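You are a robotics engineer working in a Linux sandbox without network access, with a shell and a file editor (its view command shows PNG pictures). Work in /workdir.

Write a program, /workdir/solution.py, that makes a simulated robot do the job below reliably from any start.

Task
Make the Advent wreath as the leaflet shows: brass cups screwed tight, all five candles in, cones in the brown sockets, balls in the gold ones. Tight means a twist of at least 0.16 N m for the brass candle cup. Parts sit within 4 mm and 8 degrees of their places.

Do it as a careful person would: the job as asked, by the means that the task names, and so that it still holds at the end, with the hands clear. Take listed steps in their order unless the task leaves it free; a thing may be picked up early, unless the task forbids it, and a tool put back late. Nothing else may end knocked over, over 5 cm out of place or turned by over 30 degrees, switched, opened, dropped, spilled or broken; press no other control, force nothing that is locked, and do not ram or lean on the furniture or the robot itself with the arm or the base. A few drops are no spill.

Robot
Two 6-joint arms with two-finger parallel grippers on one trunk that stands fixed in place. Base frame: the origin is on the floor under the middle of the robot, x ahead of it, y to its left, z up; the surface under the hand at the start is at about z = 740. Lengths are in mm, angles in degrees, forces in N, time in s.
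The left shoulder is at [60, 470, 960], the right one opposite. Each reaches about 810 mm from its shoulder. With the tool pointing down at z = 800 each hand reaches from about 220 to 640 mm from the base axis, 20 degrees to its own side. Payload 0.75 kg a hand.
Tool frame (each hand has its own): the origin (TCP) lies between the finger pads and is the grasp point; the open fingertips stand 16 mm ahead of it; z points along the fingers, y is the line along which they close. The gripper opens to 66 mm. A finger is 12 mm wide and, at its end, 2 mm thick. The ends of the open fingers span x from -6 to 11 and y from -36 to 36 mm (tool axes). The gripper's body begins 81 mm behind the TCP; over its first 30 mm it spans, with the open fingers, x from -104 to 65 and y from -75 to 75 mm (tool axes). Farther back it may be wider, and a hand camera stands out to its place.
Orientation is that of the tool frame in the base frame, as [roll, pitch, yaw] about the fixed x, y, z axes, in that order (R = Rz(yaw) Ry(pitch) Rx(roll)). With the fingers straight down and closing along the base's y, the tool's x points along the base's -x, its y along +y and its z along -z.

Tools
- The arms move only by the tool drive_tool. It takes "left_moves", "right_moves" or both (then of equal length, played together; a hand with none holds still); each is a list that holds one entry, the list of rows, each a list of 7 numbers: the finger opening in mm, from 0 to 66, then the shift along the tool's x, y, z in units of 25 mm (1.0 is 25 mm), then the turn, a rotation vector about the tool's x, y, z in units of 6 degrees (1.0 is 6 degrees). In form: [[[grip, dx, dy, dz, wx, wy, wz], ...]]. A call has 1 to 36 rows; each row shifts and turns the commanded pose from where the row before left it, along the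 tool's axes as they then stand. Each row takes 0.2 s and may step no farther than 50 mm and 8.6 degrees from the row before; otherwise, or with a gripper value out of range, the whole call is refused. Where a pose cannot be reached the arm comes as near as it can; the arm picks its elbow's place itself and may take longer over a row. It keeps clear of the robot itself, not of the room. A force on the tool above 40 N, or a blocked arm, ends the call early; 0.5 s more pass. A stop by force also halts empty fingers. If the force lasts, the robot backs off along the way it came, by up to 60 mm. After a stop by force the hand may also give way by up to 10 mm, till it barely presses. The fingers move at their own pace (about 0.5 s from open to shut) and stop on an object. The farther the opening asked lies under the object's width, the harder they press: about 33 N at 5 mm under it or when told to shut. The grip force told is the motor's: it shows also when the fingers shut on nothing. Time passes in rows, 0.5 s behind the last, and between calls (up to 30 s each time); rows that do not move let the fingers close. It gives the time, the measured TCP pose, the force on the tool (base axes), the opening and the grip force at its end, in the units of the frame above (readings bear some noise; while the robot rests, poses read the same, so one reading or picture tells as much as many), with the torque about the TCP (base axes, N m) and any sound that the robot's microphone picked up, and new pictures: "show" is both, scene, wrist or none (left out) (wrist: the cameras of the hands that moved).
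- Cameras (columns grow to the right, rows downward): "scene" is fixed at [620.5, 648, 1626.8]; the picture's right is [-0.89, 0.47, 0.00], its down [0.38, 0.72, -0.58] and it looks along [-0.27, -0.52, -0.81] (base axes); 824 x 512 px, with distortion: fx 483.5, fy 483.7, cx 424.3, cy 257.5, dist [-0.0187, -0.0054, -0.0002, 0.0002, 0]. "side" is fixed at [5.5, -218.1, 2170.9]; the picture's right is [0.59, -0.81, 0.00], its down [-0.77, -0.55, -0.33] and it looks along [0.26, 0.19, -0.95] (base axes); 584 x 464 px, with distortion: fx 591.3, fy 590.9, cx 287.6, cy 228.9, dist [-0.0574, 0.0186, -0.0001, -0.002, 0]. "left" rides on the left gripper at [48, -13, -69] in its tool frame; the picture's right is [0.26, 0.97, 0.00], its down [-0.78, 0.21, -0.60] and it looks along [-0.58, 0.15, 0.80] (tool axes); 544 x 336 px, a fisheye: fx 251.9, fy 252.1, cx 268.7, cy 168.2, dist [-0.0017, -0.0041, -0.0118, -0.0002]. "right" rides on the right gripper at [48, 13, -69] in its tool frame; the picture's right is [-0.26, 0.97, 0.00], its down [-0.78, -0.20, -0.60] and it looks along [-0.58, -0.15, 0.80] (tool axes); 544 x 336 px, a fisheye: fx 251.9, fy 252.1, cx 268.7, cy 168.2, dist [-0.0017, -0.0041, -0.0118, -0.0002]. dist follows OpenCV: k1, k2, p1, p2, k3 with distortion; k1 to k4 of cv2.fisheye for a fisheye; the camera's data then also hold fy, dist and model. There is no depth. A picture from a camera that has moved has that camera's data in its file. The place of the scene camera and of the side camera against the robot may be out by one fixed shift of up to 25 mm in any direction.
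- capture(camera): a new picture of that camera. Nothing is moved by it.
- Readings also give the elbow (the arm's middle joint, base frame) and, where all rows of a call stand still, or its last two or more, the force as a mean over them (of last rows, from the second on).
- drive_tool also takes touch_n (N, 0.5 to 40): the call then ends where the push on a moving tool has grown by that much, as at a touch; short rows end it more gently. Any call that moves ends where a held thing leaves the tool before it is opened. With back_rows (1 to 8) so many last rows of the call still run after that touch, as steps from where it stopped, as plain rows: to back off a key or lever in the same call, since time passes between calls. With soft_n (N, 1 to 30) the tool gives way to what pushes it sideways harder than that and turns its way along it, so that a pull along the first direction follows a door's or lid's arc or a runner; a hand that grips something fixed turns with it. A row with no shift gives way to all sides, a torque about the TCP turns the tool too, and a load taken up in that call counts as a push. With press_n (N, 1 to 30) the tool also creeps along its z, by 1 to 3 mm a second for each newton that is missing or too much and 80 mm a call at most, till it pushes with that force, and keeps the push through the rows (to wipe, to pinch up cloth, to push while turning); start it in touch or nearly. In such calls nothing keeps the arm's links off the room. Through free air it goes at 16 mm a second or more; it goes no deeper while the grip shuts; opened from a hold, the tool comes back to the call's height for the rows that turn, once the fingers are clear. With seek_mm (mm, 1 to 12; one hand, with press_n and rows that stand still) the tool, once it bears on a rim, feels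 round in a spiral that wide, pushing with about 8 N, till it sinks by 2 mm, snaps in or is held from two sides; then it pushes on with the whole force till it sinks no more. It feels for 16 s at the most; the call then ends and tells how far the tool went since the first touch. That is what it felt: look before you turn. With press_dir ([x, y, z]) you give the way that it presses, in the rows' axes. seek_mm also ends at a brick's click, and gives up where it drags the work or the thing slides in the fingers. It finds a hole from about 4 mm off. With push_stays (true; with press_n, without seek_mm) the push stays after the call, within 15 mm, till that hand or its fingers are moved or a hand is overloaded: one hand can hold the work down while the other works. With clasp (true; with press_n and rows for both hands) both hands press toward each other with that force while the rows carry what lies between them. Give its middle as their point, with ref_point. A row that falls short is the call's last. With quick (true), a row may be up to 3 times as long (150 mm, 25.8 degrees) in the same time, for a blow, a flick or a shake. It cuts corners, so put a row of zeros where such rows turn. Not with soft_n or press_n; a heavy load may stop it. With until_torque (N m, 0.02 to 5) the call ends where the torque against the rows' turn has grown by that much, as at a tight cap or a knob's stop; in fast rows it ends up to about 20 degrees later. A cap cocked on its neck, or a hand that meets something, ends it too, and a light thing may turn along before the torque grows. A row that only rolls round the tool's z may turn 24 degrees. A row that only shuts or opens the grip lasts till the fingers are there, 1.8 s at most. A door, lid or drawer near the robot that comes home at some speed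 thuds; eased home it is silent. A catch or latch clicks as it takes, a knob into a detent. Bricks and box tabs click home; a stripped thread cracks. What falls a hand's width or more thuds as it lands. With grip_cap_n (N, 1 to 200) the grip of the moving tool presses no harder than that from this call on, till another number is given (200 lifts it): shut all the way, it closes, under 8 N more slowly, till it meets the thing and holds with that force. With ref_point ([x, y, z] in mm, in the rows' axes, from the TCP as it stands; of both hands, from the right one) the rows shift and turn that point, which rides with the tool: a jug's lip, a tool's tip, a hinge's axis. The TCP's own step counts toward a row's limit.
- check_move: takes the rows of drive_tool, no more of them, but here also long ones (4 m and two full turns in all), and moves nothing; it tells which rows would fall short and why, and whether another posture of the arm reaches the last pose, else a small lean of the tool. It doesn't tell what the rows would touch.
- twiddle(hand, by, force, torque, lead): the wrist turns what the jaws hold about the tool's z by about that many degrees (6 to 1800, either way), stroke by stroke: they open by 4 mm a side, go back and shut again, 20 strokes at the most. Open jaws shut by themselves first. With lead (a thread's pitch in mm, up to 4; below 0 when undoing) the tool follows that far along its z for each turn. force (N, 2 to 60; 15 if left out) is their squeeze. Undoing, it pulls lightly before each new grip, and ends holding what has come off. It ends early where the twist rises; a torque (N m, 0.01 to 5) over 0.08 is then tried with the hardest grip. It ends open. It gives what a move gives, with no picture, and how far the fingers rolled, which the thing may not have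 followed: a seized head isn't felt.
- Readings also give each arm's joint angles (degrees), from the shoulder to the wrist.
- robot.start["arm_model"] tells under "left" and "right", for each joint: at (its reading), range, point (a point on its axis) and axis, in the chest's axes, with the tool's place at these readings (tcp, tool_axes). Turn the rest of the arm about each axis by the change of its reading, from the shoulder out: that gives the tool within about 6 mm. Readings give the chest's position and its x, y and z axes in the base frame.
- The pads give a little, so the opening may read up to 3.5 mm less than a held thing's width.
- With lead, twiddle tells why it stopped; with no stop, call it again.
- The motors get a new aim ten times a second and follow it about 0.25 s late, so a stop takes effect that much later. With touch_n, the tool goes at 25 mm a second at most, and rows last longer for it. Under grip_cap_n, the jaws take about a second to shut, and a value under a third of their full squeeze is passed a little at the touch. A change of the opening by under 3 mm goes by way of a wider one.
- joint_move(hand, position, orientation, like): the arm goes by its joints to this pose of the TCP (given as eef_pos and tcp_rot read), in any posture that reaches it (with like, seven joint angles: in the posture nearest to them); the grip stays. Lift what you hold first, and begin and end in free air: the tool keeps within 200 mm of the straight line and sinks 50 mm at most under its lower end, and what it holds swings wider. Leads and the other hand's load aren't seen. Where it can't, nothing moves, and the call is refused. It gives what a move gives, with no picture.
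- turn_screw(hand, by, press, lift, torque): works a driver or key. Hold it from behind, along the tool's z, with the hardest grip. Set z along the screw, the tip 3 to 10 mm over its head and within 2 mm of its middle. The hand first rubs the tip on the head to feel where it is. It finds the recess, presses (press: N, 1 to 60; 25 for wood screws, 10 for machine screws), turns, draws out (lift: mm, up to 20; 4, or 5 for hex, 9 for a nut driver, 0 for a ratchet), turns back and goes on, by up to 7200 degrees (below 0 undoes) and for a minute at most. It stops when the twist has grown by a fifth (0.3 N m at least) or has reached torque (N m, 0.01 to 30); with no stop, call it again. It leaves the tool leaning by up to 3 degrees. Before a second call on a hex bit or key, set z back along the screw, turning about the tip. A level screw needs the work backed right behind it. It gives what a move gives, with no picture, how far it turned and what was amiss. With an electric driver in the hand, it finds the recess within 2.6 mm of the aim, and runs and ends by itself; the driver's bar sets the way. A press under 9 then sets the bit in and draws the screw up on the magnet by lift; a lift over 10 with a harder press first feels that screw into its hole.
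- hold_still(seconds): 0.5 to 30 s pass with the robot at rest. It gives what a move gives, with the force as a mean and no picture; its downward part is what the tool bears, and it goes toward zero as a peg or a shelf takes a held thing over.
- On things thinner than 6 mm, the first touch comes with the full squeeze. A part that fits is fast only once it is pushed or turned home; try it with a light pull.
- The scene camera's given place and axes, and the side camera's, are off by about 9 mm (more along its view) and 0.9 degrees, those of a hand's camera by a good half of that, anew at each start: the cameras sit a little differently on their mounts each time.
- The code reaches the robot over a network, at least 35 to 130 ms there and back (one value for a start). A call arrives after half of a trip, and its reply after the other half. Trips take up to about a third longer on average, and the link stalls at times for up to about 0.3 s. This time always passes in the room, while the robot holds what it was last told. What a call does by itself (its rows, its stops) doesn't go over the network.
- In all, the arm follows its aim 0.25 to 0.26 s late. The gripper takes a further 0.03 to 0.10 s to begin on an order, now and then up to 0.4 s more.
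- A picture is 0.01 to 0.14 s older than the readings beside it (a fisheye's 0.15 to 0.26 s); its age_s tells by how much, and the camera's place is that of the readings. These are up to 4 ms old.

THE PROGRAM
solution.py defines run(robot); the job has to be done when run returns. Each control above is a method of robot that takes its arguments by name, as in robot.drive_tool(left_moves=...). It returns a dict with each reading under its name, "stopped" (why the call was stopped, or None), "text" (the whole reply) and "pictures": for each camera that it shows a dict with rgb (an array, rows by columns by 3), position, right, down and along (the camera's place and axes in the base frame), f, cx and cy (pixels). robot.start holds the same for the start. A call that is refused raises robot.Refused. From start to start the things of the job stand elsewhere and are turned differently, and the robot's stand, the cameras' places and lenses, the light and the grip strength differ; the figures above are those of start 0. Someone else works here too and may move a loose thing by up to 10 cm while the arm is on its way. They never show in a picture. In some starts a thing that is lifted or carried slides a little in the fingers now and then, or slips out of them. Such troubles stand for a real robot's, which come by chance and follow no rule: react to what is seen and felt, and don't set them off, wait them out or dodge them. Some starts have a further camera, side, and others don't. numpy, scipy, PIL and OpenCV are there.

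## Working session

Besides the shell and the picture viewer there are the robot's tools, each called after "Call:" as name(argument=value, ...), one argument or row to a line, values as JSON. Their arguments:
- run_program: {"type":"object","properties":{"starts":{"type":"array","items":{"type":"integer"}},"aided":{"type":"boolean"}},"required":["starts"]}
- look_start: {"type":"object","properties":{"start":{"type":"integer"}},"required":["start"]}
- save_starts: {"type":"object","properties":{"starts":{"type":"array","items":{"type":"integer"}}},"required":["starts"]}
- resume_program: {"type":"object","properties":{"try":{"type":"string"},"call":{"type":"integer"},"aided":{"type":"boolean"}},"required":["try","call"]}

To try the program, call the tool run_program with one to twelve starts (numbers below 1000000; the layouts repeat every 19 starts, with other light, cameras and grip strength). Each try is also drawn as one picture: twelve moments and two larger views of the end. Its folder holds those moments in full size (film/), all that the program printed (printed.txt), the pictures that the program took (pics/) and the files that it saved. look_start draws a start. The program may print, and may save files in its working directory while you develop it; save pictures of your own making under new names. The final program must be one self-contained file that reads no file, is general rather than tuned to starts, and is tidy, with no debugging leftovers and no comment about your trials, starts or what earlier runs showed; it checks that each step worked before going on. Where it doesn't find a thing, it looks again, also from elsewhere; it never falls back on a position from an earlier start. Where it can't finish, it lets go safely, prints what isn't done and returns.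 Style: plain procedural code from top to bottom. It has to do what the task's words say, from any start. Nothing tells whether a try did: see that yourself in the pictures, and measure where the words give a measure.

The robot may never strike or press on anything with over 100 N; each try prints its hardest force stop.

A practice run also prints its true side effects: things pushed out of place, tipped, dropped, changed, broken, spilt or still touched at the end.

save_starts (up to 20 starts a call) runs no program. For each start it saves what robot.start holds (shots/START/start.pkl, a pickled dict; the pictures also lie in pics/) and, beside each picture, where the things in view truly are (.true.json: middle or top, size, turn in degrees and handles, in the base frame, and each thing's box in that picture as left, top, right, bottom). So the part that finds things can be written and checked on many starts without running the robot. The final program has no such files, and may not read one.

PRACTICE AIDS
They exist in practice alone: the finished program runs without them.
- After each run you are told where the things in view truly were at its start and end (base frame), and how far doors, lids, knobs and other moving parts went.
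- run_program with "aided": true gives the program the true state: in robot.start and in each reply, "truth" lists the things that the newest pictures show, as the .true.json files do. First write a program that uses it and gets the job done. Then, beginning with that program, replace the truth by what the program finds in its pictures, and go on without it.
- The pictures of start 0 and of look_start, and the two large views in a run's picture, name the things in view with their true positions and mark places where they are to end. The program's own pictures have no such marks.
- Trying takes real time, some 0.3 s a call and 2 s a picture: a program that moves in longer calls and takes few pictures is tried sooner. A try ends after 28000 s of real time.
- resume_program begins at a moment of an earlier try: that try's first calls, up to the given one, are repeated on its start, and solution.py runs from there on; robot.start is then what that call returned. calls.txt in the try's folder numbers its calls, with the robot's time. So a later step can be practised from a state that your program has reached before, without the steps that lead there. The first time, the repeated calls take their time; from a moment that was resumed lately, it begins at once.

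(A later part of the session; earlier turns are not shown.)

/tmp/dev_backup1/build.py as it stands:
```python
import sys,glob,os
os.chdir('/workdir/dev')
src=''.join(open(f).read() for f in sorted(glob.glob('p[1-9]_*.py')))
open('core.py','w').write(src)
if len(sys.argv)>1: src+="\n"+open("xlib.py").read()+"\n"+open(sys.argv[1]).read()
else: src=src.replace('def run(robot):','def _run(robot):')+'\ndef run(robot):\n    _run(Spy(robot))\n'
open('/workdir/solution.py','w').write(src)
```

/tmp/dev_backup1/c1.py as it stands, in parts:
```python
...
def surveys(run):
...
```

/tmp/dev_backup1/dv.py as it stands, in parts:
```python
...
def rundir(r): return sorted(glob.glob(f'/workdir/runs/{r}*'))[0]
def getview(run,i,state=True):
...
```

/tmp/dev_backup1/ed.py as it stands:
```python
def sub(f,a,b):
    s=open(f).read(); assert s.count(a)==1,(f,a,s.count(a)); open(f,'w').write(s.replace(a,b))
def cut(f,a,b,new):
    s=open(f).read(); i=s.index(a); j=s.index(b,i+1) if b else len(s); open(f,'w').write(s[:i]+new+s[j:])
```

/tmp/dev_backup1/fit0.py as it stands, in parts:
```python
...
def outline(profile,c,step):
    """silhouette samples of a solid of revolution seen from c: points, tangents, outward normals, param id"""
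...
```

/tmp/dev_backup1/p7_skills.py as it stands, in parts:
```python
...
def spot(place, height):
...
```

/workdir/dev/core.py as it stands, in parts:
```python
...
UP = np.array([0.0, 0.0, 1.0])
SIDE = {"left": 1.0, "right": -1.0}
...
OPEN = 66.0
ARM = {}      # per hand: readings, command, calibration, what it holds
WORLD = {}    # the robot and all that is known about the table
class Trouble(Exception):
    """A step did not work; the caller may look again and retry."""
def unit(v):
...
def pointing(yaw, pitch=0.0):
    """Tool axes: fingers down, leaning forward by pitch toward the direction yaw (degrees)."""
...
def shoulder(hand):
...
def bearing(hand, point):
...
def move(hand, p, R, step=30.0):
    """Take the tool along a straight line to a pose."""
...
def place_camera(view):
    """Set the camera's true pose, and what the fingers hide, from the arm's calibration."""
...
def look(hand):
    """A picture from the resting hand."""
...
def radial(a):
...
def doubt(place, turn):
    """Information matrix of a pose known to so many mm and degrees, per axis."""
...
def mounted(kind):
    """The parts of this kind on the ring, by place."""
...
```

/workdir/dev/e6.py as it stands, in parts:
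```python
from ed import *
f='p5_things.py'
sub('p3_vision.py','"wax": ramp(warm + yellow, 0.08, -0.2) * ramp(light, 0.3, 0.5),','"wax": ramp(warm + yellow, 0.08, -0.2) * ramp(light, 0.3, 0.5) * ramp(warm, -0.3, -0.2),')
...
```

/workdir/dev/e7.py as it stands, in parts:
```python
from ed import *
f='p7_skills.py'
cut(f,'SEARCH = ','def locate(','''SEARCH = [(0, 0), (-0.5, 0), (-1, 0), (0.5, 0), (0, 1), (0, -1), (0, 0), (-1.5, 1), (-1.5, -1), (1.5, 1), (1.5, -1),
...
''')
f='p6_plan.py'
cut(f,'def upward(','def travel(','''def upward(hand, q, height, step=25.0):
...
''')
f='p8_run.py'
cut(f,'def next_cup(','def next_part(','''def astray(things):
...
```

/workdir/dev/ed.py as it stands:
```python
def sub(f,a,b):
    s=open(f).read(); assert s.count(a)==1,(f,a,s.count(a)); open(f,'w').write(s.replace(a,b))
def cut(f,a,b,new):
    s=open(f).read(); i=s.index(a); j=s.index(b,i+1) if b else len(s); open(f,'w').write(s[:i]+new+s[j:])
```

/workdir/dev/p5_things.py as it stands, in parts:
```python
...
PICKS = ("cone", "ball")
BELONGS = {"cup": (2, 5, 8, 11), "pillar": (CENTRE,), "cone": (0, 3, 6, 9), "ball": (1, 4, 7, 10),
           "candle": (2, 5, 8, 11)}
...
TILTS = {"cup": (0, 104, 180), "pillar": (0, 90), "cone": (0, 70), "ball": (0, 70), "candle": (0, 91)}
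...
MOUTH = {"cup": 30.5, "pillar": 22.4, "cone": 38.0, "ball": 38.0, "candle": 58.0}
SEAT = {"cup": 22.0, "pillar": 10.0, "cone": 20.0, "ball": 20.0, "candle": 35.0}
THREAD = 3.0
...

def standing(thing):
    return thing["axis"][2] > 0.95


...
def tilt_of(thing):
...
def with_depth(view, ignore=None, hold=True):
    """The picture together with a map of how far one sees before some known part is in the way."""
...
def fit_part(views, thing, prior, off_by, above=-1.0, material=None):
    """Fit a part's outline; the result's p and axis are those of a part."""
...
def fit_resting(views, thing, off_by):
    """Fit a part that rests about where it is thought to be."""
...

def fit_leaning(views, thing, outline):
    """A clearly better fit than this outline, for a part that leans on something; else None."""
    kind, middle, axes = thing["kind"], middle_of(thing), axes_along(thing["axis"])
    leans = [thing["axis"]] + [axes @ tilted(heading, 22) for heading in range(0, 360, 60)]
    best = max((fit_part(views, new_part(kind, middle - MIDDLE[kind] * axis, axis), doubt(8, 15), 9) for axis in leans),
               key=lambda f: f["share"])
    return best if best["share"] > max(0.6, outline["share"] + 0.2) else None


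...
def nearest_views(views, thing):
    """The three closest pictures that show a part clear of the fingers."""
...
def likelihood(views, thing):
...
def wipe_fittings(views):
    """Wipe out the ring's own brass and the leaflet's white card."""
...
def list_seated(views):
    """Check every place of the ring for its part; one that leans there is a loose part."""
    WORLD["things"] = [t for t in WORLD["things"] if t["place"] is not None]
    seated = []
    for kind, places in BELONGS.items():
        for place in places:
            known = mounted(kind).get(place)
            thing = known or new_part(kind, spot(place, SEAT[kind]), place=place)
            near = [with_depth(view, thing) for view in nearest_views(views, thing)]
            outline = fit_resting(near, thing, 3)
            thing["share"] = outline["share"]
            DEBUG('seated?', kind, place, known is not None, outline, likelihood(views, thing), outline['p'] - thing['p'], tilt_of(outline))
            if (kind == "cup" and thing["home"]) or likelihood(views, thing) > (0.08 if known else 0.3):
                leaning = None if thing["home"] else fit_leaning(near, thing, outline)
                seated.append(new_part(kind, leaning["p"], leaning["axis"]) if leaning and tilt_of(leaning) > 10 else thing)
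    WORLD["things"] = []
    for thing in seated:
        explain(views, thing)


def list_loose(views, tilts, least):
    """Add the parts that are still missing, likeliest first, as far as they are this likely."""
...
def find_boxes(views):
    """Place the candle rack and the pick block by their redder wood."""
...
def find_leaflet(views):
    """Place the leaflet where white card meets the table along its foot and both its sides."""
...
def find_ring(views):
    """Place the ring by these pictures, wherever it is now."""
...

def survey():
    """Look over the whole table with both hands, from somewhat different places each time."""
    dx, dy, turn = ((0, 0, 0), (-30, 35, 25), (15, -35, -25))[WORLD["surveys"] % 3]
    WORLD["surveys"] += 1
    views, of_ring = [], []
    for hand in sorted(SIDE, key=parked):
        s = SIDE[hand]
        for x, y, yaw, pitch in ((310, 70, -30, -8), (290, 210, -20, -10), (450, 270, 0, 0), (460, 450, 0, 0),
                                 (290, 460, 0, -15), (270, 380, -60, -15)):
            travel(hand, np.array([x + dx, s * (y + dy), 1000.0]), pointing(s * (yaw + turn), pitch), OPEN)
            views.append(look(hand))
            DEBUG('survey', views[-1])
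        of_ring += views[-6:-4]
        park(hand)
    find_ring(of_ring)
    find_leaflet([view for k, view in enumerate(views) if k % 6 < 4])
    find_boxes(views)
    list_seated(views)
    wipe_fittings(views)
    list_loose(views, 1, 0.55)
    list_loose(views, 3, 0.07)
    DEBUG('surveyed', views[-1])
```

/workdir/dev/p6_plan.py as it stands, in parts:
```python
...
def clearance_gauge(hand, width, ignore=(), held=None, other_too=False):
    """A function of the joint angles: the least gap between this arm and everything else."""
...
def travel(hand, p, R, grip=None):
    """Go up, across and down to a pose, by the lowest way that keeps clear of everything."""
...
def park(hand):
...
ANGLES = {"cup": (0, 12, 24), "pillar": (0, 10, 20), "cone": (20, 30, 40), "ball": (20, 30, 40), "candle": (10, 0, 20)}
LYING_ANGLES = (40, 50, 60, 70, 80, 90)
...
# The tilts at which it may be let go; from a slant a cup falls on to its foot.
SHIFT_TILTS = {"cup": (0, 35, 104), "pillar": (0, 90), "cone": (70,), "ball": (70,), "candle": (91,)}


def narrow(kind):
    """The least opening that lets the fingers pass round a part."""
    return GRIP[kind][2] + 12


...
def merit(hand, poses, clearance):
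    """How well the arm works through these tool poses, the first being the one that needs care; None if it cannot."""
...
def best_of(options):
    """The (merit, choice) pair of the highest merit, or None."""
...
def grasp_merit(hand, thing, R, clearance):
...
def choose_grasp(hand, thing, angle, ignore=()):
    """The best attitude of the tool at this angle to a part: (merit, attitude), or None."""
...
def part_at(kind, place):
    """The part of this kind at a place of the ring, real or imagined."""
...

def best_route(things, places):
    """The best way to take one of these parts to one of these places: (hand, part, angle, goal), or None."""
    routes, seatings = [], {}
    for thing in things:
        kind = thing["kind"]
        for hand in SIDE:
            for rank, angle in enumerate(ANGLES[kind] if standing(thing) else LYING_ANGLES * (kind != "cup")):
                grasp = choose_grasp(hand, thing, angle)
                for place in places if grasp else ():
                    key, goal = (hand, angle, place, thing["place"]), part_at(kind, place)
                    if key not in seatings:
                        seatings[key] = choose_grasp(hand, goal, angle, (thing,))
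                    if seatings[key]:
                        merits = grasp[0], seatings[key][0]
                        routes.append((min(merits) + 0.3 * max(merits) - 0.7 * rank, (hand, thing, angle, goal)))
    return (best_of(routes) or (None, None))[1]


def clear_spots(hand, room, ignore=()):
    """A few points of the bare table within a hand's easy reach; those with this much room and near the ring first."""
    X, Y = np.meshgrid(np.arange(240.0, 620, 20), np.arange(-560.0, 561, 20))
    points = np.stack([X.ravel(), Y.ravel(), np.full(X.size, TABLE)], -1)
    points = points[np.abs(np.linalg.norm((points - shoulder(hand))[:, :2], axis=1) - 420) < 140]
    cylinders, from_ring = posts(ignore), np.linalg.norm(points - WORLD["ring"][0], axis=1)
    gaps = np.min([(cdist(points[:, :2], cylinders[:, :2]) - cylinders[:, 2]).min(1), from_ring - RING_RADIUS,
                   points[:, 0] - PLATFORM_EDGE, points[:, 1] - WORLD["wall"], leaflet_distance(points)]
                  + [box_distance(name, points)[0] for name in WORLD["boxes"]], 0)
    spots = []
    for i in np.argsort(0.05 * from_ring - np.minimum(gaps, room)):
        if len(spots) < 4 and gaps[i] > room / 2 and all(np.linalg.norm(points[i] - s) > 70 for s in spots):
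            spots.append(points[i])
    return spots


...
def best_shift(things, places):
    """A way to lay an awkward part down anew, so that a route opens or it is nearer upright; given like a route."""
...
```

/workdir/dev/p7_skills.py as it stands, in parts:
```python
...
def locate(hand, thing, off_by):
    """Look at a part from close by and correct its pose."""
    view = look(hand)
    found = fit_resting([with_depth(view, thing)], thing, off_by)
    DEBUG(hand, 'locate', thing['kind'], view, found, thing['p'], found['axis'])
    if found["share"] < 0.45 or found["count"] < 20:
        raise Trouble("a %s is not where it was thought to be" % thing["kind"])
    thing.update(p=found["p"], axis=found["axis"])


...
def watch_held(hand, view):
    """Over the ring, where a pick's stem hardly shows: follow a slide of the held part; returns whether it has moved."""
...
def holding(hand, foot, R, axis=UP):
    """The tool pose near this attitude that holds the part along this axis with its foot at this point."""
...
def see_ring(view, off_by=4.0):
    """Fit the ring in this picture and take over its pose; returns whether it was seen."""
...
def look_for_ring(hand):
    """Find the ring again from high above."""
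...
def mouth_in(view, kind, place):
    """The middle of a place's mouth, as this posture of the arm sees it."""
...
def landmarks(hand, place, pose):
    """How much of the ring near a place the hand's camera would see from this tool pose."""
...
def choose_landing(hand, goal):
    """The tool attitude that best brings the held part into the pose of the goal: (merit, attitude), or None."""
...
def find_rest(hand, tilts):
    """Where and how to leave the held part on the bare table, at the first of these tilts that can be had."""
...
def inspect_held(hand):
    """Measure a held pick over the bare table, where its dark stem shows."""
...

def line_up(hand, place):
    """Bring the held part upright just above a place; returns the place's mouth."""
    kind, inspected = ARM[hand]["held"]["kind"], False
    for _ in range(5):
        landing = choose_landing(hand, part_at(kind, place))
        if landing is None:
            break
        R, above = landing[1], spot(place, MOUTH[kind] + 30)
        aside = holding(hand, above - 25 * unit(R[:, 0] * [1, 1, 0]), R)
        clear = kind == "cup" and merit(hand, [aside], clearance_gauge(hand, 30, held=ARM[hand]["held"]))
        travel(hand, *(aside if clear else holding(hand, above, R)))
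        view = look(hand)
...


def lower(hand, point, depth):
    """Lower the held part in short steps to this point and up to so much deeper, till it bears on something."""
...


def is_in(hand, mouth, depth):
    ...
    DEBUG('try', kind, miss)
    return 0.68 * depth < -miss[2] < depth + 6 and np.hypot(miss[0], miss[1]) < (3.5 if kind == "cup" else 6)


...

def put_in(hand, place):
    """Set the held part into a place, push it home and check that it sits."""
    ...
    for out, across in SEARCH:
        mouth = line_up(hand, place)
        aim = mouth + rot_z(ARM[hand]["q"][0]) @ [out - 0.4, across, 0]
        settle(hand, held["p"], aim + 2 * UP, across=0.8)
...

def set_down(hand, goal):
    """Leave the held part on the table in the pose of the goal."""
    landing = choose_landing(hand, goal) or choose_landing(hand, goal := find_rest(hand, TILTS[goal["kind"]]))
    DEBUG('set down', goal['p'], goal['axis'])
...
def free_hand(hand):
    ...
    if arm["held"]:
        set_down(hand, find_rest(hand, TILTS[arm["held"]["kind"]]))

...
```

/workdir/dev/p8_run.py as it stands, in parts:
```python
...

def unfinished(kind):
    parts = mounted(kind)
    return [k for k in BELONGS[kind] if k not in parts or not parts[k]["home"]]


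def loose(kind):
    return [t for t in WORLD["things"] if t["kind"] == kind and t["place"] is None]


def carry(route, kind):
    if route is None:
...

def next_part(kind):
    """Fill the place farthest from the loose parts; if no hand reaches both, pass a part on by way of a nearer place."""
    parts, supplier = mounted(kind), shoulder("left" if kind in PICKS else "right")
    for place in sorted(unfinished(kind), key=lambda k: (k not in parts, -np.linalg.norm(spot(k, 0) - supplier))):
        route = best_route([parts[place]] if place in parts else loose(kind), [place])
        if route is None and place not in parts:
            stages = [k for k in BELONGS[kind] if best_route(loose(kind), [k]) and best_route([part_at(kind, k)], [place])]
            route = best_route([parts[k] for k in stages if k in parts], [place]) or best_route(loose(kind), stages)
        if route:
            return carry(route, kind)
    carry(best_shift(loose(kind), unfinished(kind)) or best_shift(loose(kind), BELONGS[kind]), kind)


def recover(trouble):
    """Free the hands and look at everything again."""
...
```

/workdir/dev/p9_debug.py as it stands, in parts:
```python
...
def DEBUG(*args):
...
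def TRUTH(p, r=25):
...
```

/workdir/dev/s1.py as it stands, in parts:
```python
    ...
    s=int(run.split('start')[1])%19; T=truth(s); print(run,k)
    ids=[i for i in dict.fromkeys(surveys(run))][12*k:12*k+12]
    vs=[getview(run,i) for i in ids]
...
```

```bash
cd /workdir/dev; cat > pl.py <<'E'
import sys,glob,re,numpy as np
np.set_printoptions(precision=2,suppress=True,linewidth=200)
D={}
for f in sorted(sum([glob.glob(f'/workdir/runs/{r}_start*/debug.txt') for r in sys.argv[1:]],[])):
    for l in open(f):
        m=re.search(r' placed (\w+) \[n(\d+) s([\d.]+) .*?\]\] \[(.*?)\] ([\d.]+)',l)
        if m: D.setdefault(m[1],[]).append([int(m[2]),float(m[3]),*map(float,m[4].split()),float(m[5])])
        m=re.search(r'seated\? (\w+) \d+ True \[n(\d+) s([\d.]+) .*?\]\] ([-\d.]+) \[(.*?)\] ([\d.]+)',l)
        if m: D.setdefault('S'+m[1],[]).append([int(m[2]),float(m[3]),*map(float,m[5].split()),float(m[6])])
for k,v in sorted(D.items()):
    v=np.array(v); print(k,len(v),'min',v.min(0),'med',np.median(v,0),'max',v.max(0))
E
python3 pl.py 017; grep -h twists /workdir/runs/017_start*/debug.txt | sed -E 's/.*twists (\[[^]]*\]).*/\1/; s/ +/ /g' | awk '{printf "%s ", $0}' | cut -c1-900
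```

```text
Sball 138 min [41.    0.44 -2.73 -2.74 -2.18  0.  ] med [82.    0.83  0.03 -0.03 -0.43  0.1 ] max [125.     0.97   2.58   3.4    1.08   0.35]
Scandle 40 min [64.    0.61 -4.87 -2.44 -1.09  0.04] med [189.5    0.92  -0.53   0.2    0.11   0.46] max [258.     0.98   1.94   2.9    1.18   2.03]
Scone 194 min [11.    0.53 -2.29 -2.81 -1.01  0.04] med [85.5   0.78  0.34  0.41  0.68  0.59] max [116.     0.92   3.02   3.8    2.23   1.96]
Scup 250 min [25.    0.44 -1.82 -1.38 -1.14  0.12] med [79.5   0.74  0.18  0.11  0.44  1.53] max [111.     0.93   3.41   3.07   1.97   4.03]
Spillar 50 min [73.    0.68 -2.78 -1.11 -1.46  0.23] med [190.     0.86  -0.12   0.08   0.14   0.59] max [271.     0.99   2.18   1.77   2.25   2.08]
ball 35 min [62.    0.63 -2.2  -2.58 -2.07  0.08] med [77.    0.76  0.1  -0.1  -0.64  0.43] max [108.     0.92   3.04   4.08   0.92   1.16]
candle 24 min [76.    0.53 -2.64 -4.26 -1.35  0.16] med [118.     0.86   0.63   0.48   0.54   0.8 ] max [136.     0.98   2.32   2.6    1.75   1.76]
cone 40 min [66.    0.67 -1.87 -2.66 -0.27  0.12] med [83.    0.87  0.77 -0.66  0.77  0.71] max [96.    0.92  2.69  2.89  1.9   2.08]
cup 32 min [60.    0.58 -0.58 -0.98 -2.3   0.16] med [85.    0.8   0.14  0.14 -0.09  0.86] max [108.     0.92   1.73   0.99   1.98   1.97]
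pillar 12 min [141.     0.67  -2.99  -0.79  -0.69   0.06] med [164.5    0.79  -2.23   0.37   0.01   1.44] max [187.     0.9    0.68   0.84   1.53   2.2 ]
[0.27 0.26 0.25] [0.17 0.21 0.29 0.27] [0.19 0.22 0.25 0.23] [0.1 0.2 0.2 0.24 0.24 0.27] [0.18 0.19 0.26 0.26] [0.24 0.25 0.24] [0.16 0.14 0.15 0.18 0.23 0.28] [0.2 0.22 0.25 0.26] [0.19 0.23 0.21 0.17 0.11 0.07 0.13 0.16] [0.25 0.31 0.32] [0.14 0.18 0.22 0.23 0.26] [0.25 0.25 0.29] [0.22 0.24 0.25] [0.18 0.2 0.21 0.24 0.27] [0.21 0.18 0.18 0.2 0.22 0.27 0.29] [0.17 0.22 0.21 0.23 0.24 0.29] [0.14 0.18 0.18 0.27 0.28] [0.19 0.18 0.21 0.21 0.26 0.22 0.27] [0.21 0.28 0.28] [0.24 0.21 0.26] [0.2 0.21 0.24 0.3 ] [0.15 0.21 0.22 0.24 0.31] [0.22 0.27 0.29] [0.19 0.22 0.23 0.25] [0.2 0.12 0.2 0.27 0.17 0.19 0.25 0.26] [0.13 0.1 0.19 0.18 0.22 0.24 0.26] [0.21 0.21 0.26 0.24] [0.14 0.17 0.21 0.26 0.23] [0.11 0.19 0.21 0.25 0.26] [0.19 0.15 0.28 0.27] [0.2 0.18 0.17 0.18 0.25 0.21 0.28] [0.15 0.21 0.14 0.16 0.07 0.09 0.21 0.24] [0.21 0.29 0.29] 
```

```bash
cd /workdir/dev; cat > e8.py <<'E'
from ed import *
f='p5_things.py'
cut(f,'def survey(',None,'''def survey():
    """Look over the whole table with both hands, from somewhat different places each time."""
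    dx, dy, turn = ((0, 0, 0), (-20, 20, 15), (10, -20, -15))[WORLD["surveys"] % 3]
    WORLD["surveys"] += 1
    views, of_ring = [], []
    for hand in sorted(SIDE, key=parked):
        s = SIDE[hand]
        for x, y, yaw, pitch in ((280, 50, -75, 0), (250, 130, -60, 2), (270, 170, -20, -10), (390, 330, -75, 5),
                                 (440, 450, 30, -20), (310, 400, -30, 0), (250, 440, 0, -10)):
            travel(hand, np.array([x + dx, s * (y + dy), 1000.0]), pointing(s * (yaw + turn), pitch), OPEN)
            views.append(look(hand))
            DEBUG('survey', views[-1])
        of_ring += views[-7:-4]
        park(hand)
    find_ring(of_ring)
    find_leaflet(views)
    find_boxes(views)
    list_seated(views)
    wipe_fittings(views)
    list_loose(views, 1, 0.55)
    list_loose(views, 3, 0.07)
    DEBUG('surveyed', views[-1])
''')
sub(f,'''            if (kind == "cup" and thing["home"]) or likelihood(views, thing) > (0.08 if known else 0.3):''',
'''            surely = thing["home"] and (kind == "cup" or (outline["share"] > 0.7 and outline["count"] > 40))
            if surely or likelihood(views, thing) > (0.08 if known else 0.3):''')
f='p6_plan.py'
cut(f,'def best_route(','def clear_spots(','''def seating_merit(hand, goal, angle, thing, spare):
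    """How well a part gripped at this angle can be seated, with so many mm of reach to spare; None if it cannot."""
    farther = dict(goal, p=goal["p"] + spare * radial(np.radians(bearing(hand, goal["p"]))))
    worth, R = choose_grasp(hand, goal, angle, (thing,)) or (None, None)
    return worth if R is not None and grasp_merit(hand, farther, R, lambda q: 12) is not None else None


def best_route(things, places, spare=18.0):
    """The best way to take one of these parts to one of these places: (hand, part, angle, goal), or None."""
    routes, seatings = [], {}
    for thing in things:
        kind = thing["kind"]
        for hand in SIDE:
            for rank, angle in enumerate(ANGLES[kind] if standing(thing) else LYING_ANGLES * (kind != "cup")):
                grasp = choose_grasp(hand, thing, angle)
                for place in places if grasp else ():
                    key, goal = (hand, angle, place, thing["place"]), part_at(kind, place)
                    if key not in seatings:
                        seatings[key] = seating_merit(hand, goal, angle, thing, spare)
                    if seatings[key] is not None:
                        merits = grasp[0], seatings[key]
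                        routes.append((min(merits) + 0.3 * max(merits) - 0.7 * rank, (hand, thing, angle, goal)))
    return (best_of(routes) or (None, None))[1]


''')
sub(f,'''def clear_spots(''','''def relayed_route(kind, place, spare):
    """A route that fills a place; if no hand reaches both it and a loose part, one by way of a nearer place."""
    parts = mounted(kind)
    route = best_route([parts[place]] if place in parts else loose(kind), [place], spare)
    if route or place in parts:
        return route
    stages = [k for k in BELONGS[kind] if best_route([part_at(kind, k)], [place], spare) and best_route(loose(kind), [k])]
    return best_route([parts[k] for k in stages if k in parts], [place], spare) or best_route(loose(kind), stages)


def clear_spots(''')
sub('p5_things.py','''def standing(thing):''','''def loose(kind):
    return [t for t in WORLD["things"] if t["kind"] == kind and t["place"] is None]


def standing(thing):''')
f='p8_run.py'
cut(f,'def loose(','def carry(','')
cut(f,'def next_part(','def recover(','''def next_part(kind):
    """Fill the place farthest from the loose parts, or else lay an awkward part down anew."""
    parts, supplier = mounted(kind), shoulder("left" if kind in PICKS else "right")
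    for place in sorted(unfinished(kind), key=lambda k: (k not in parts, -np.linalg.norm(spot(k, 0) - supplier))):
        route = relayed_route(kind, place, 18) or relayed_route(kind, place, 6)
        if route:
            return carry(route, kind)
    carry(best_shift(loose(kind), unfinished(kind)) or best_shift(loose(kind), BELONGS[kind]), kind)


''')
f='p7_skills.py'
cut(f,'def line_up(','def lower(','''def choose_place(hand, wanted):
    """The wanted place or, if the held part cannot be brought there, another free one; with the tool's attitude."""
    kind = ARM[hand]["held"]["kind"]
    free = [k for k in BELONGS[kind] if k not in mounted(kind) and (kind != "candle" or k not in unfinished("cup"))]
    for place in sorted(free, key=lambda k: k != wanted):
        landing = choose_landing(hand, part_at(kind, place))
        if landing:
            return place, landing[1]
    raise Trouble("the %s cannot be brought to a place" % kind)


def viewpoint(hand, place, R):
    """A pose near a place from which the camera sees the ring past the held part."""
    held, back = ARM[hand]["held"], unit(R[:, 0] * [1, 1, 0])
    above = spot(place, MOUTH[held["kind"]] + 26)
    pose, cup = holding(hand, above, R), held["kind"] == "cup"
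    aside = holding(hand, above + (4 * UP - 25 * back if cup else 45 * UP + 70 * back), R)
    DEBUG('   landmarks', landmarks(hand, place, pose), landmarks(hand, place, aside))
    if cup or landmarks(hand, place, pose) < 1.3:
        return pose if merit(hand, [aside], clearance_gauge(hand, 30, held=held)) is None else aside
    return pose


def line_up(hand, place):
    """Bring the held part upright just above a place; returns the place and its mouth."""
    kind, inspected = ARM[hand]["held"]["kind"], False
    for _ in range(4):
        place, R = choose_place(hand, place)
        travel(hand, *viewpoint(hand, place, R))
        view = look(hand)
        if watch_held(hand, view) and kind in PICKS and not inspected:
            inspect_held(hand)
            inspected = True
        elif see_ring(view):
            mouth = mouth_in(view, kind, place)
            p, R = holding(hand, mouth + 20 * UP, R)
            travel(hand, p, R) if np.linalg.norm(p - ARM[hand]["p"]) > 50 else move(hand, p, R, step=15)
            move(hand, *holding(hand, mouth + 7 * UP, R), step=8)
            view = look(hand)
            watch_held(hand, view)
            return place, mouth_in(view, kind, place) if see_ring(view, 1.0) else mouth
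        else:
            look_for_ring(hand)
    raise Trouble("the %s could not be lined up with its place" % kind)


''')
sub(f,'        mouth = line_up(hand, place)\n','        place, mouth = line_up(hand, place)\n')
sub(f,'''    return 0.68 * depth < -miss[2] < depth + 6 and''','''    return min(0.68 * depth, 11) < -miss[2] < depth + 6 and''')
cut(f,'''    view = look(hand)
    see_ring(view)
    found = fit_resting''','def set_down(','''    check_seat(hand, thing)
    thing["home"] = kind != "cup"


''')
sub(f,'def put_in(','''def check_seat(hand, thing):
    """Look whether a part that was let go stands upright and at its full depth."""
    kind, view = thing["kind"], look(hand)
    see_ring(view)
    seat = spot(thing["place"], SEAT[kind] + THREAD * (kind == "cup"))
    low, high = (fit_resting([with_depth(view, thing)], dict(thing, p=seat + lift * UP), 2.5) for lift in (0, 7))
    found = high if high["count"] > 1.06 * low["count"] + 2 else low
    off = found["p"] - seat
    DEBUG('placed', kind, view, found, off, tilt_of(found), low['count'], high['count'], TRUTH(thing['p']))
    if found["share"] < 0.4 or np.hypot(off[0], off[1]) > 7 or off[2] > 3.5 or tilt_of(found) > 6:
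        raise Trouble("the %s does not sit right" % kind)


def put_in(''')
sub(f,'''choose_landing(hand, goal := find_rest(hand, TILTS[goal["kind"]]))''','''choose_landing(hand, goal := find_rest(hand, STEADY_TILTS[goal["kind"]]))''')
sub(f,'''find_rest(hand, TILTS[arm["held"]["kind"]])''','''find_rest(hand, STEADY_TILTS[arm["held"]["kind"]])''')
sub('p6_plan.py','''def narrow(kind):''','''def narrow(kind):''')
sub('p6_plan.py','''"candle": (91,)}\n''','''"candle": (91,)}\nSTEADY_TILTS = dict(TILTS, cone=(70, 0), ball=(70, 0))\n''')
sub('p8_run.py','''def unfinished(kind):
    parts = mounted(kind)
    return [k for k in BELONGS[kind] if k not in parts or not parts[k]["home"]]


''','')
sub('p5_things.py','''def standing(thing):''','''def unfinished(kind):
    parts = mounted(kind)
    return [k for k in BELONGS[kind] if k not in parts or not parts[k]["home"]]


def standing(thing):''')
sub('s1.py','[12*k:12*k+12]','[N*k:N*k+N]'); sub('s1.py',"    ids=[","    N=12 if run<'018' else 14\n    ids=[")
E
python3 e8.py; python3 build.py; cat > k9.py <<'E'
from dv import *
import re
core.DEBUG=lambda *a:None
out={}
for run in sys.argv[1:]:
  for l in open(rundir(run)+'/debug.txt'):
    m=re.search(r'#(\d+) placed (\w+) .*?p\[(.*?)\]',l)
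    if not m: continue
    v=getview(run,int(m[1])); P=np.array(m[3].split(),float); kind=m[2]
    th=min(mounted(kind).values(),key=lambda t:np.linalg.norm(t['p']-P)); seat=spot(th['place'],SEAT[kind]+THREAD*(kind=='cup')); dv=[with_depth(v,th)]
    r=[]
    for base in (0,-6):
        low,high=(fit_resting(dv,dict(th,p=seat+(base+lift)*UP),2.5) for lift in (0,7))
        f=high if high['count']>1.06*low['count']+2 else low
        r.append(round(f['p'][2]-seat[2]-base,1))
    out.setdefault(kind,[]).append(r)
for k,v in out.items(): v=np.array(v); print(k,'true',np.sort(v[:,0])[-5:],'6 high',np.sort(v[:,1])[:7],len(v))
E
python3 k9.py 017_start{9,10,11,12,14}
```

```text
unused ['_time', 'slices', 'SOUNDS']
cup true [1.9 2.2 2.5 2.6 2.8] 6 high [5.1 7.4 7.6 7.6 7.9 8.  8. ] 20
pillar true [0.  0.5 0.5 0.7 1.5] 6 high [5.  5.4 5.9 5.9 6.1 6.5 6.6] 9
cone true [1.1 1.3 1.7 1.9 1.9] 6 high [1.5 2.6 3.  3.  3.1 6.7 6.8] 28
ball true [-0.3 -0.1  0.2  0.4  0.9] 6 high [3.  3.5 3.6 4.  4.  4.2 4.2] 21
candle true [1.2 1.3 1.5 1.7 1.8] 6 high [0.2 0.3 0.6 0.7 1.2 1.9 1.9] 24
```

```bash
cd /workdir/dev; cat > e9.py <<'E'
from ed import *
f='p5_things.py'
sub(f,'def fit_leaning(','''def fit_seated(views, thing):
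    """Fit a part at its place; the result also tells whether it stands upright and at its full depth there."""
    seat = spot(thing["place"], SEAT[thing["kind"]] + THREAD * (thing["kind"] == "cup" and not thing["home"]))
    low, high = (fit_resting(views, dict(thing, p=seat + lift * UP), 3) for lift in (0, 7))
    found = high if high["count"] > 1.06 * low["count"] + 2 else low
    off = found["off"] = found["p"] - seat
    found["sits"] = np.hypot(off[0], off[1]) < 7 and off[2] < 3.7 and tilt_of(found) < 7
    return found


def fit_leaning(''')
sub(f,'outline = fit_resting(near, thing, 3)\n','outline = fit_seated(near, thing)\n')
sub(f,"outline['p'] - thing['p'], tilt_of(outline))","outline['off'], tilt_of(outline))")
sub(f,'''                leaning = None if thing["home"]''','''                thing["home"] &= kind == "cup" or outline["sits"]
                leaning = None if thing["home"]''')
f='p7_skills.py'
cut(f,'def check_seat(','def put_in(','''def check_seat(hand, thing):
    """Look whether a part that was let go sits right."""
    view = look(hand)
    see_ring(view, 8 if thing["home"] else 4)
    found = fit_seated([with_depth(view, thing)], thing)
    DEBUG('placed', thing['kind'], view, found, found['off'], tilt_of(found), TRUTH(thing['p']))
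    if found["share"] < 0.4 or not found["sits"]:
        thing["home"] = False
        raise Trouble("the %s does not sit right" % thing["kind"])


''')
sub(f,'''            view = look(hand)
            see_ring(view, 8)
            DEBUG('tight', TRUTH(cup['p']))
            cup["home"] = True
            return
''','''            DEBUG('tight', turned)
            cup["home"] = True
            return check_seat(hand, cup)
''')
E
python3 e9.py; python3 build.py; cat > k10.py <<'E'
from c1 import *
core.DEBUG=lambda *a:None
out={}
for run in sys.argv[1:]:
    ids=list(dict.fromkeys(surveys(run)))[-12:]; vs=[getview(run,i) for i in ids]; vs=[place_camera(v) for v in vs]
    for th in [t for t in WORLD['things'] if t['place'] is not None]:
        near=[with_depth(v,th) for v in nearest_views(vs,th)]; k=th['kind']; r=[]
        for base in (0,6):
            SEAT[k]-=base; r.append(fit_seated(near,th)['off'][2]); SEAT[k]+=base
        out.setdefault(k,[]).append(r)
for k,v in out.items(): v=np.array(v); print(k,'true',np.sort(v[:,0])[-5:],'6 high',np.sort(v[:,1])[:7],len(v))
E
python3 k10.py 017_start{9,10,11,12,14}; for s in 8 9 10 11; do grep -B3 " tight" /workdir/runs/017_start$s/debug.txt | grep -c . >/dev/null; awk '/ stroke /{t=$4} / tight /{printf "%d ", t}' /workdir/runs/017_start$s/debug.txt; done
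```

```text
unused ['_time', 'SOUNDS', 'slices']
cup true [6.29 6.63 6.64 7.1  7.66] 6 high [0.15 6.83 7.09 7.1  7.16 7.21 7.26] 20
pillar true [-0.25  0.11  0.55  0.77  1.91] 6 high [4.89 5.1  5.68 6.42 7.03] 5
cone true [1.03 1.15 1.18 1.62 1.82] 6 high [5.53 6.48 6.5  6.63 6.87 7.   7.1 ] 19
ball true [0.16 0.59 0.96 1.04 1.08] 6 high [1.24 1.33 1.38 1.38 1.7  2.05 2.8 ] 20
candle true [0.69 0.7  0.85 0.95 1.18] 6 high [-0.32 -0.26 -0.21  0.2   0.26  0.45  0.46] 20
1076 1065 1096 1073 1068 1078 1073 1066 1104 1076 1093 1089 1082 1086 1078 1083 
```

```bash
cd /workdir/dev; cat > e10.py <<'E'
from ed import *
f='p5_things.py'
cut(f,'def fit_seated(','def fit_leaning(','''def fit_seated(views, thing):
    """Fit a part at its place; the result also tells whether it stands upright and at its full depth there."""
    kind = thing["kind"]
    seat = spot(thing["place"], SEAT[kind] + THREAD * (kind == "cup" and not thing["home"]))
    found = fit_resting(views, dict(thing, p=seat), 3)
    if kind != "cup":
        again = fit_part(views, dict(thing, p=found["p"] + 3 * UP), doubt([2, 2, 8], 3), 4, MOUTH[kind] - SEAT[kind])
        found = again if again["count"] > found["count"] else found
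    off = found["off"] = found["p"] - seat
    found["sits"] = np.hypot(off[0], off[1]) < 7 and off[2] < 3.7 and tilt_of(found) < 7
    return found


''')
E
python3 e10.py; python3 build.py; python3 k10.py 017_start{9,10,11,12,14} & python3 - <<'E'
import re
s=open('/workdir/dev/k9.py').read()
s=s[:s.index("        low,high")]+"        SEAT[kind]+=base; th['home']=False; r.append(round(fit_seated(dv,th)['off'][2],1)); SEAT[kind]-=base\n"+s[s.index("    out.setdefault"):]
open('/workdir/dev/k9.py','w').write(s)
E
python3 k9.py 017_start{9,10,11,12,14} > /tmp/a.txt; wait; cat /tmp/a.txt
```

```text
unused ['_time', 'SOUNDS', 'slices']
cup true [1.35 1.47 1.47 1.63 1.66] 6 high [0.15 0.16 0.21 0.24 0.4  0.44 0.45] 20
pillar true [-0.25  0.18  0.62  1.07  1.91] 6 high [5.79 6.15 6.42 6.6  7.02] 5
cone true [2.22 2.43 2.46 2.54 3.05] 6 high [4.   4.45 4.87 5.2  5.42 6.01 6.42] 19
ball true [0.59 0.93 0.96 1.04 1.08] 6 high [1.38 1.7  2.05 2.45 3.65 3.88 4.2 ] 20
candle true [0.85 0.92 1.18 2.01 5.73] 6 high [-3.42 -0.21  4.42  4.67  5.09  5.29  5.33] 20
cup true [2.1 2.3 2.4 2.6 2.9] 6 high [0.4 0.4 0.6 0.6 0.7 0.8 0.8] 20
pillar true [0.  0.5 0.7 0.8 1.7] 6 high [5.  6.  6.5 6.7 6.8 8.4 8.6] 9
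cone true [1.6 1.7 2.2 2.2 2.4] 6 high [2.5 2.6 2.8 2.8 4.4 5.2 5.3] 28
ball true [-0.3 -0.2  0.2  0.4  0.9] 6 high [3.3 3.7 3.9 4.2 4.4 4.5 4.6] 21
candle true [2.5 3.5 3.7 4.  6.8] 6 high [0.1 0.2 0.7 2.9 4.7 5.5 5.5] 24
```

```bash
cd /workdir/dev; sed -i 's/found = again if again\["count"\] > found\["count"\] else found/found = again if again["count"] > 1.06 * found["count"] + 3 else found/; s/off\[2\] < 3.7 and/off[2] < 4 and/' p5_things.py; python3 build.py; python3 k10.py 017_start{9,10,11,12,14} & python3 k9.py 017_start{9,10,11,12,14} > /tmp/a.txt; wait; cat /tmp/a.txt
```

```text
unused ['_time', 'SOUNDS', 'slices']
cup true [1.35 1.47 1.47 1.63 1.66] 6 high [0.15 0.16 0.21 0.24 0.4  0.44 0.45] 20
pillar true [-0.25  0.11  0.55  0.77  1.91] 6 high [4.89 5.1  5.68 6.42 7.02] 5
cone true [1.03 1.15 1.18 1.62 1.82] 6 high [4.   4.45 4.87 5.2  5.42 6.01 6.42] 19
ball true [0.16 0.59 0.96 1.04 1.08] 6 high [1.38 1.38 1.7  2.05 2.17 2.39 2.45] 20
candle true [0.69 0.7  0.85 0.95 1.18] 6 high [-0.32 -0.26 -0.21  0.2   0.26  0.45  0.46] 20
cup true [2.1 2.3 2.4 2.6 2.9] 6 high [0.4 0.4 0.6 0.6 0.7 0.8 0.8] 20
pillar true [0.  0.5 0.5 0.7 1.5] 6 high [1.3 5.  6.  6.5 6.7 6.8 8.4] 9
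cone true [1.  1.6 1.6 1.7 2.2] 6 high [1.4 2.3 2.5 2.6 2.8 2.9 4.4] 28
ball true [-0.3 -0.1  0.2  0.4  0.9] 6 high [2.9 3.5 3.5 3.6 3.9 3.9 4. ] 21
candle true [1.5 1.7 1.9 2.  2.3] 6 high [0.1 0.2 0.6 0.7 1.3 1.5 2. ] 24
```

```bash
cd /workdir/dev; cat > k11.py <<'E'
from c1 import *
core.DEBUG=lambda *a:None
out={}
for run in sys.argv[1:]:
    ids=list(dict.fromkeys(surveys(run)))[-12:]; vs=[getview(run,i) for i in ids]; vs=[place_camera(v) for v in vs]
    for th in [t for t in WORLD['things'] if t['place'] is not None and t['kind']=='candle']:
        near=[with_depth(v,th) for v in nearest_views(vs,th)]; k=th['kind']; f=fit_resting(near,th,3)
        for mat in ('red','rose'):
          r=[]
          for base in (0,6,10):
            p=np.r_[f['p'][:2],775-base+3]; g=fit_part(near,dict(th,p=p,axis=f['axis']),doubt([1,1,8],0.5),7,130,mat); r.append(g['p'][2]-775+base)
          out.setdefault(mat,[]).append(r)
for k,v in out.items(): v=np.array(v); print(k,'true',np.sort(v[:,0])[[0,1,-3,-2,-1]],'6 high',np.sort(v[:,1])[:5],np.sort(v[:,2])[:5],len(v))
E
python3 k11.py 017_start{9,10,11,12,14}
```

```text
red true [-1.31 -0.84  2.44  3.    6.56] 6 high [0.76 2.47 3.45 4.52 4.81] [2.85 4.2  6.23 8.45 8.76] 20
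rose true [-1.43 -1.3   2.88  3.19  7.78] 6 high [0.95 4.31 4.61 5.72 5.89] [4.51 6.99 7.   8.01 8.54] 20
```

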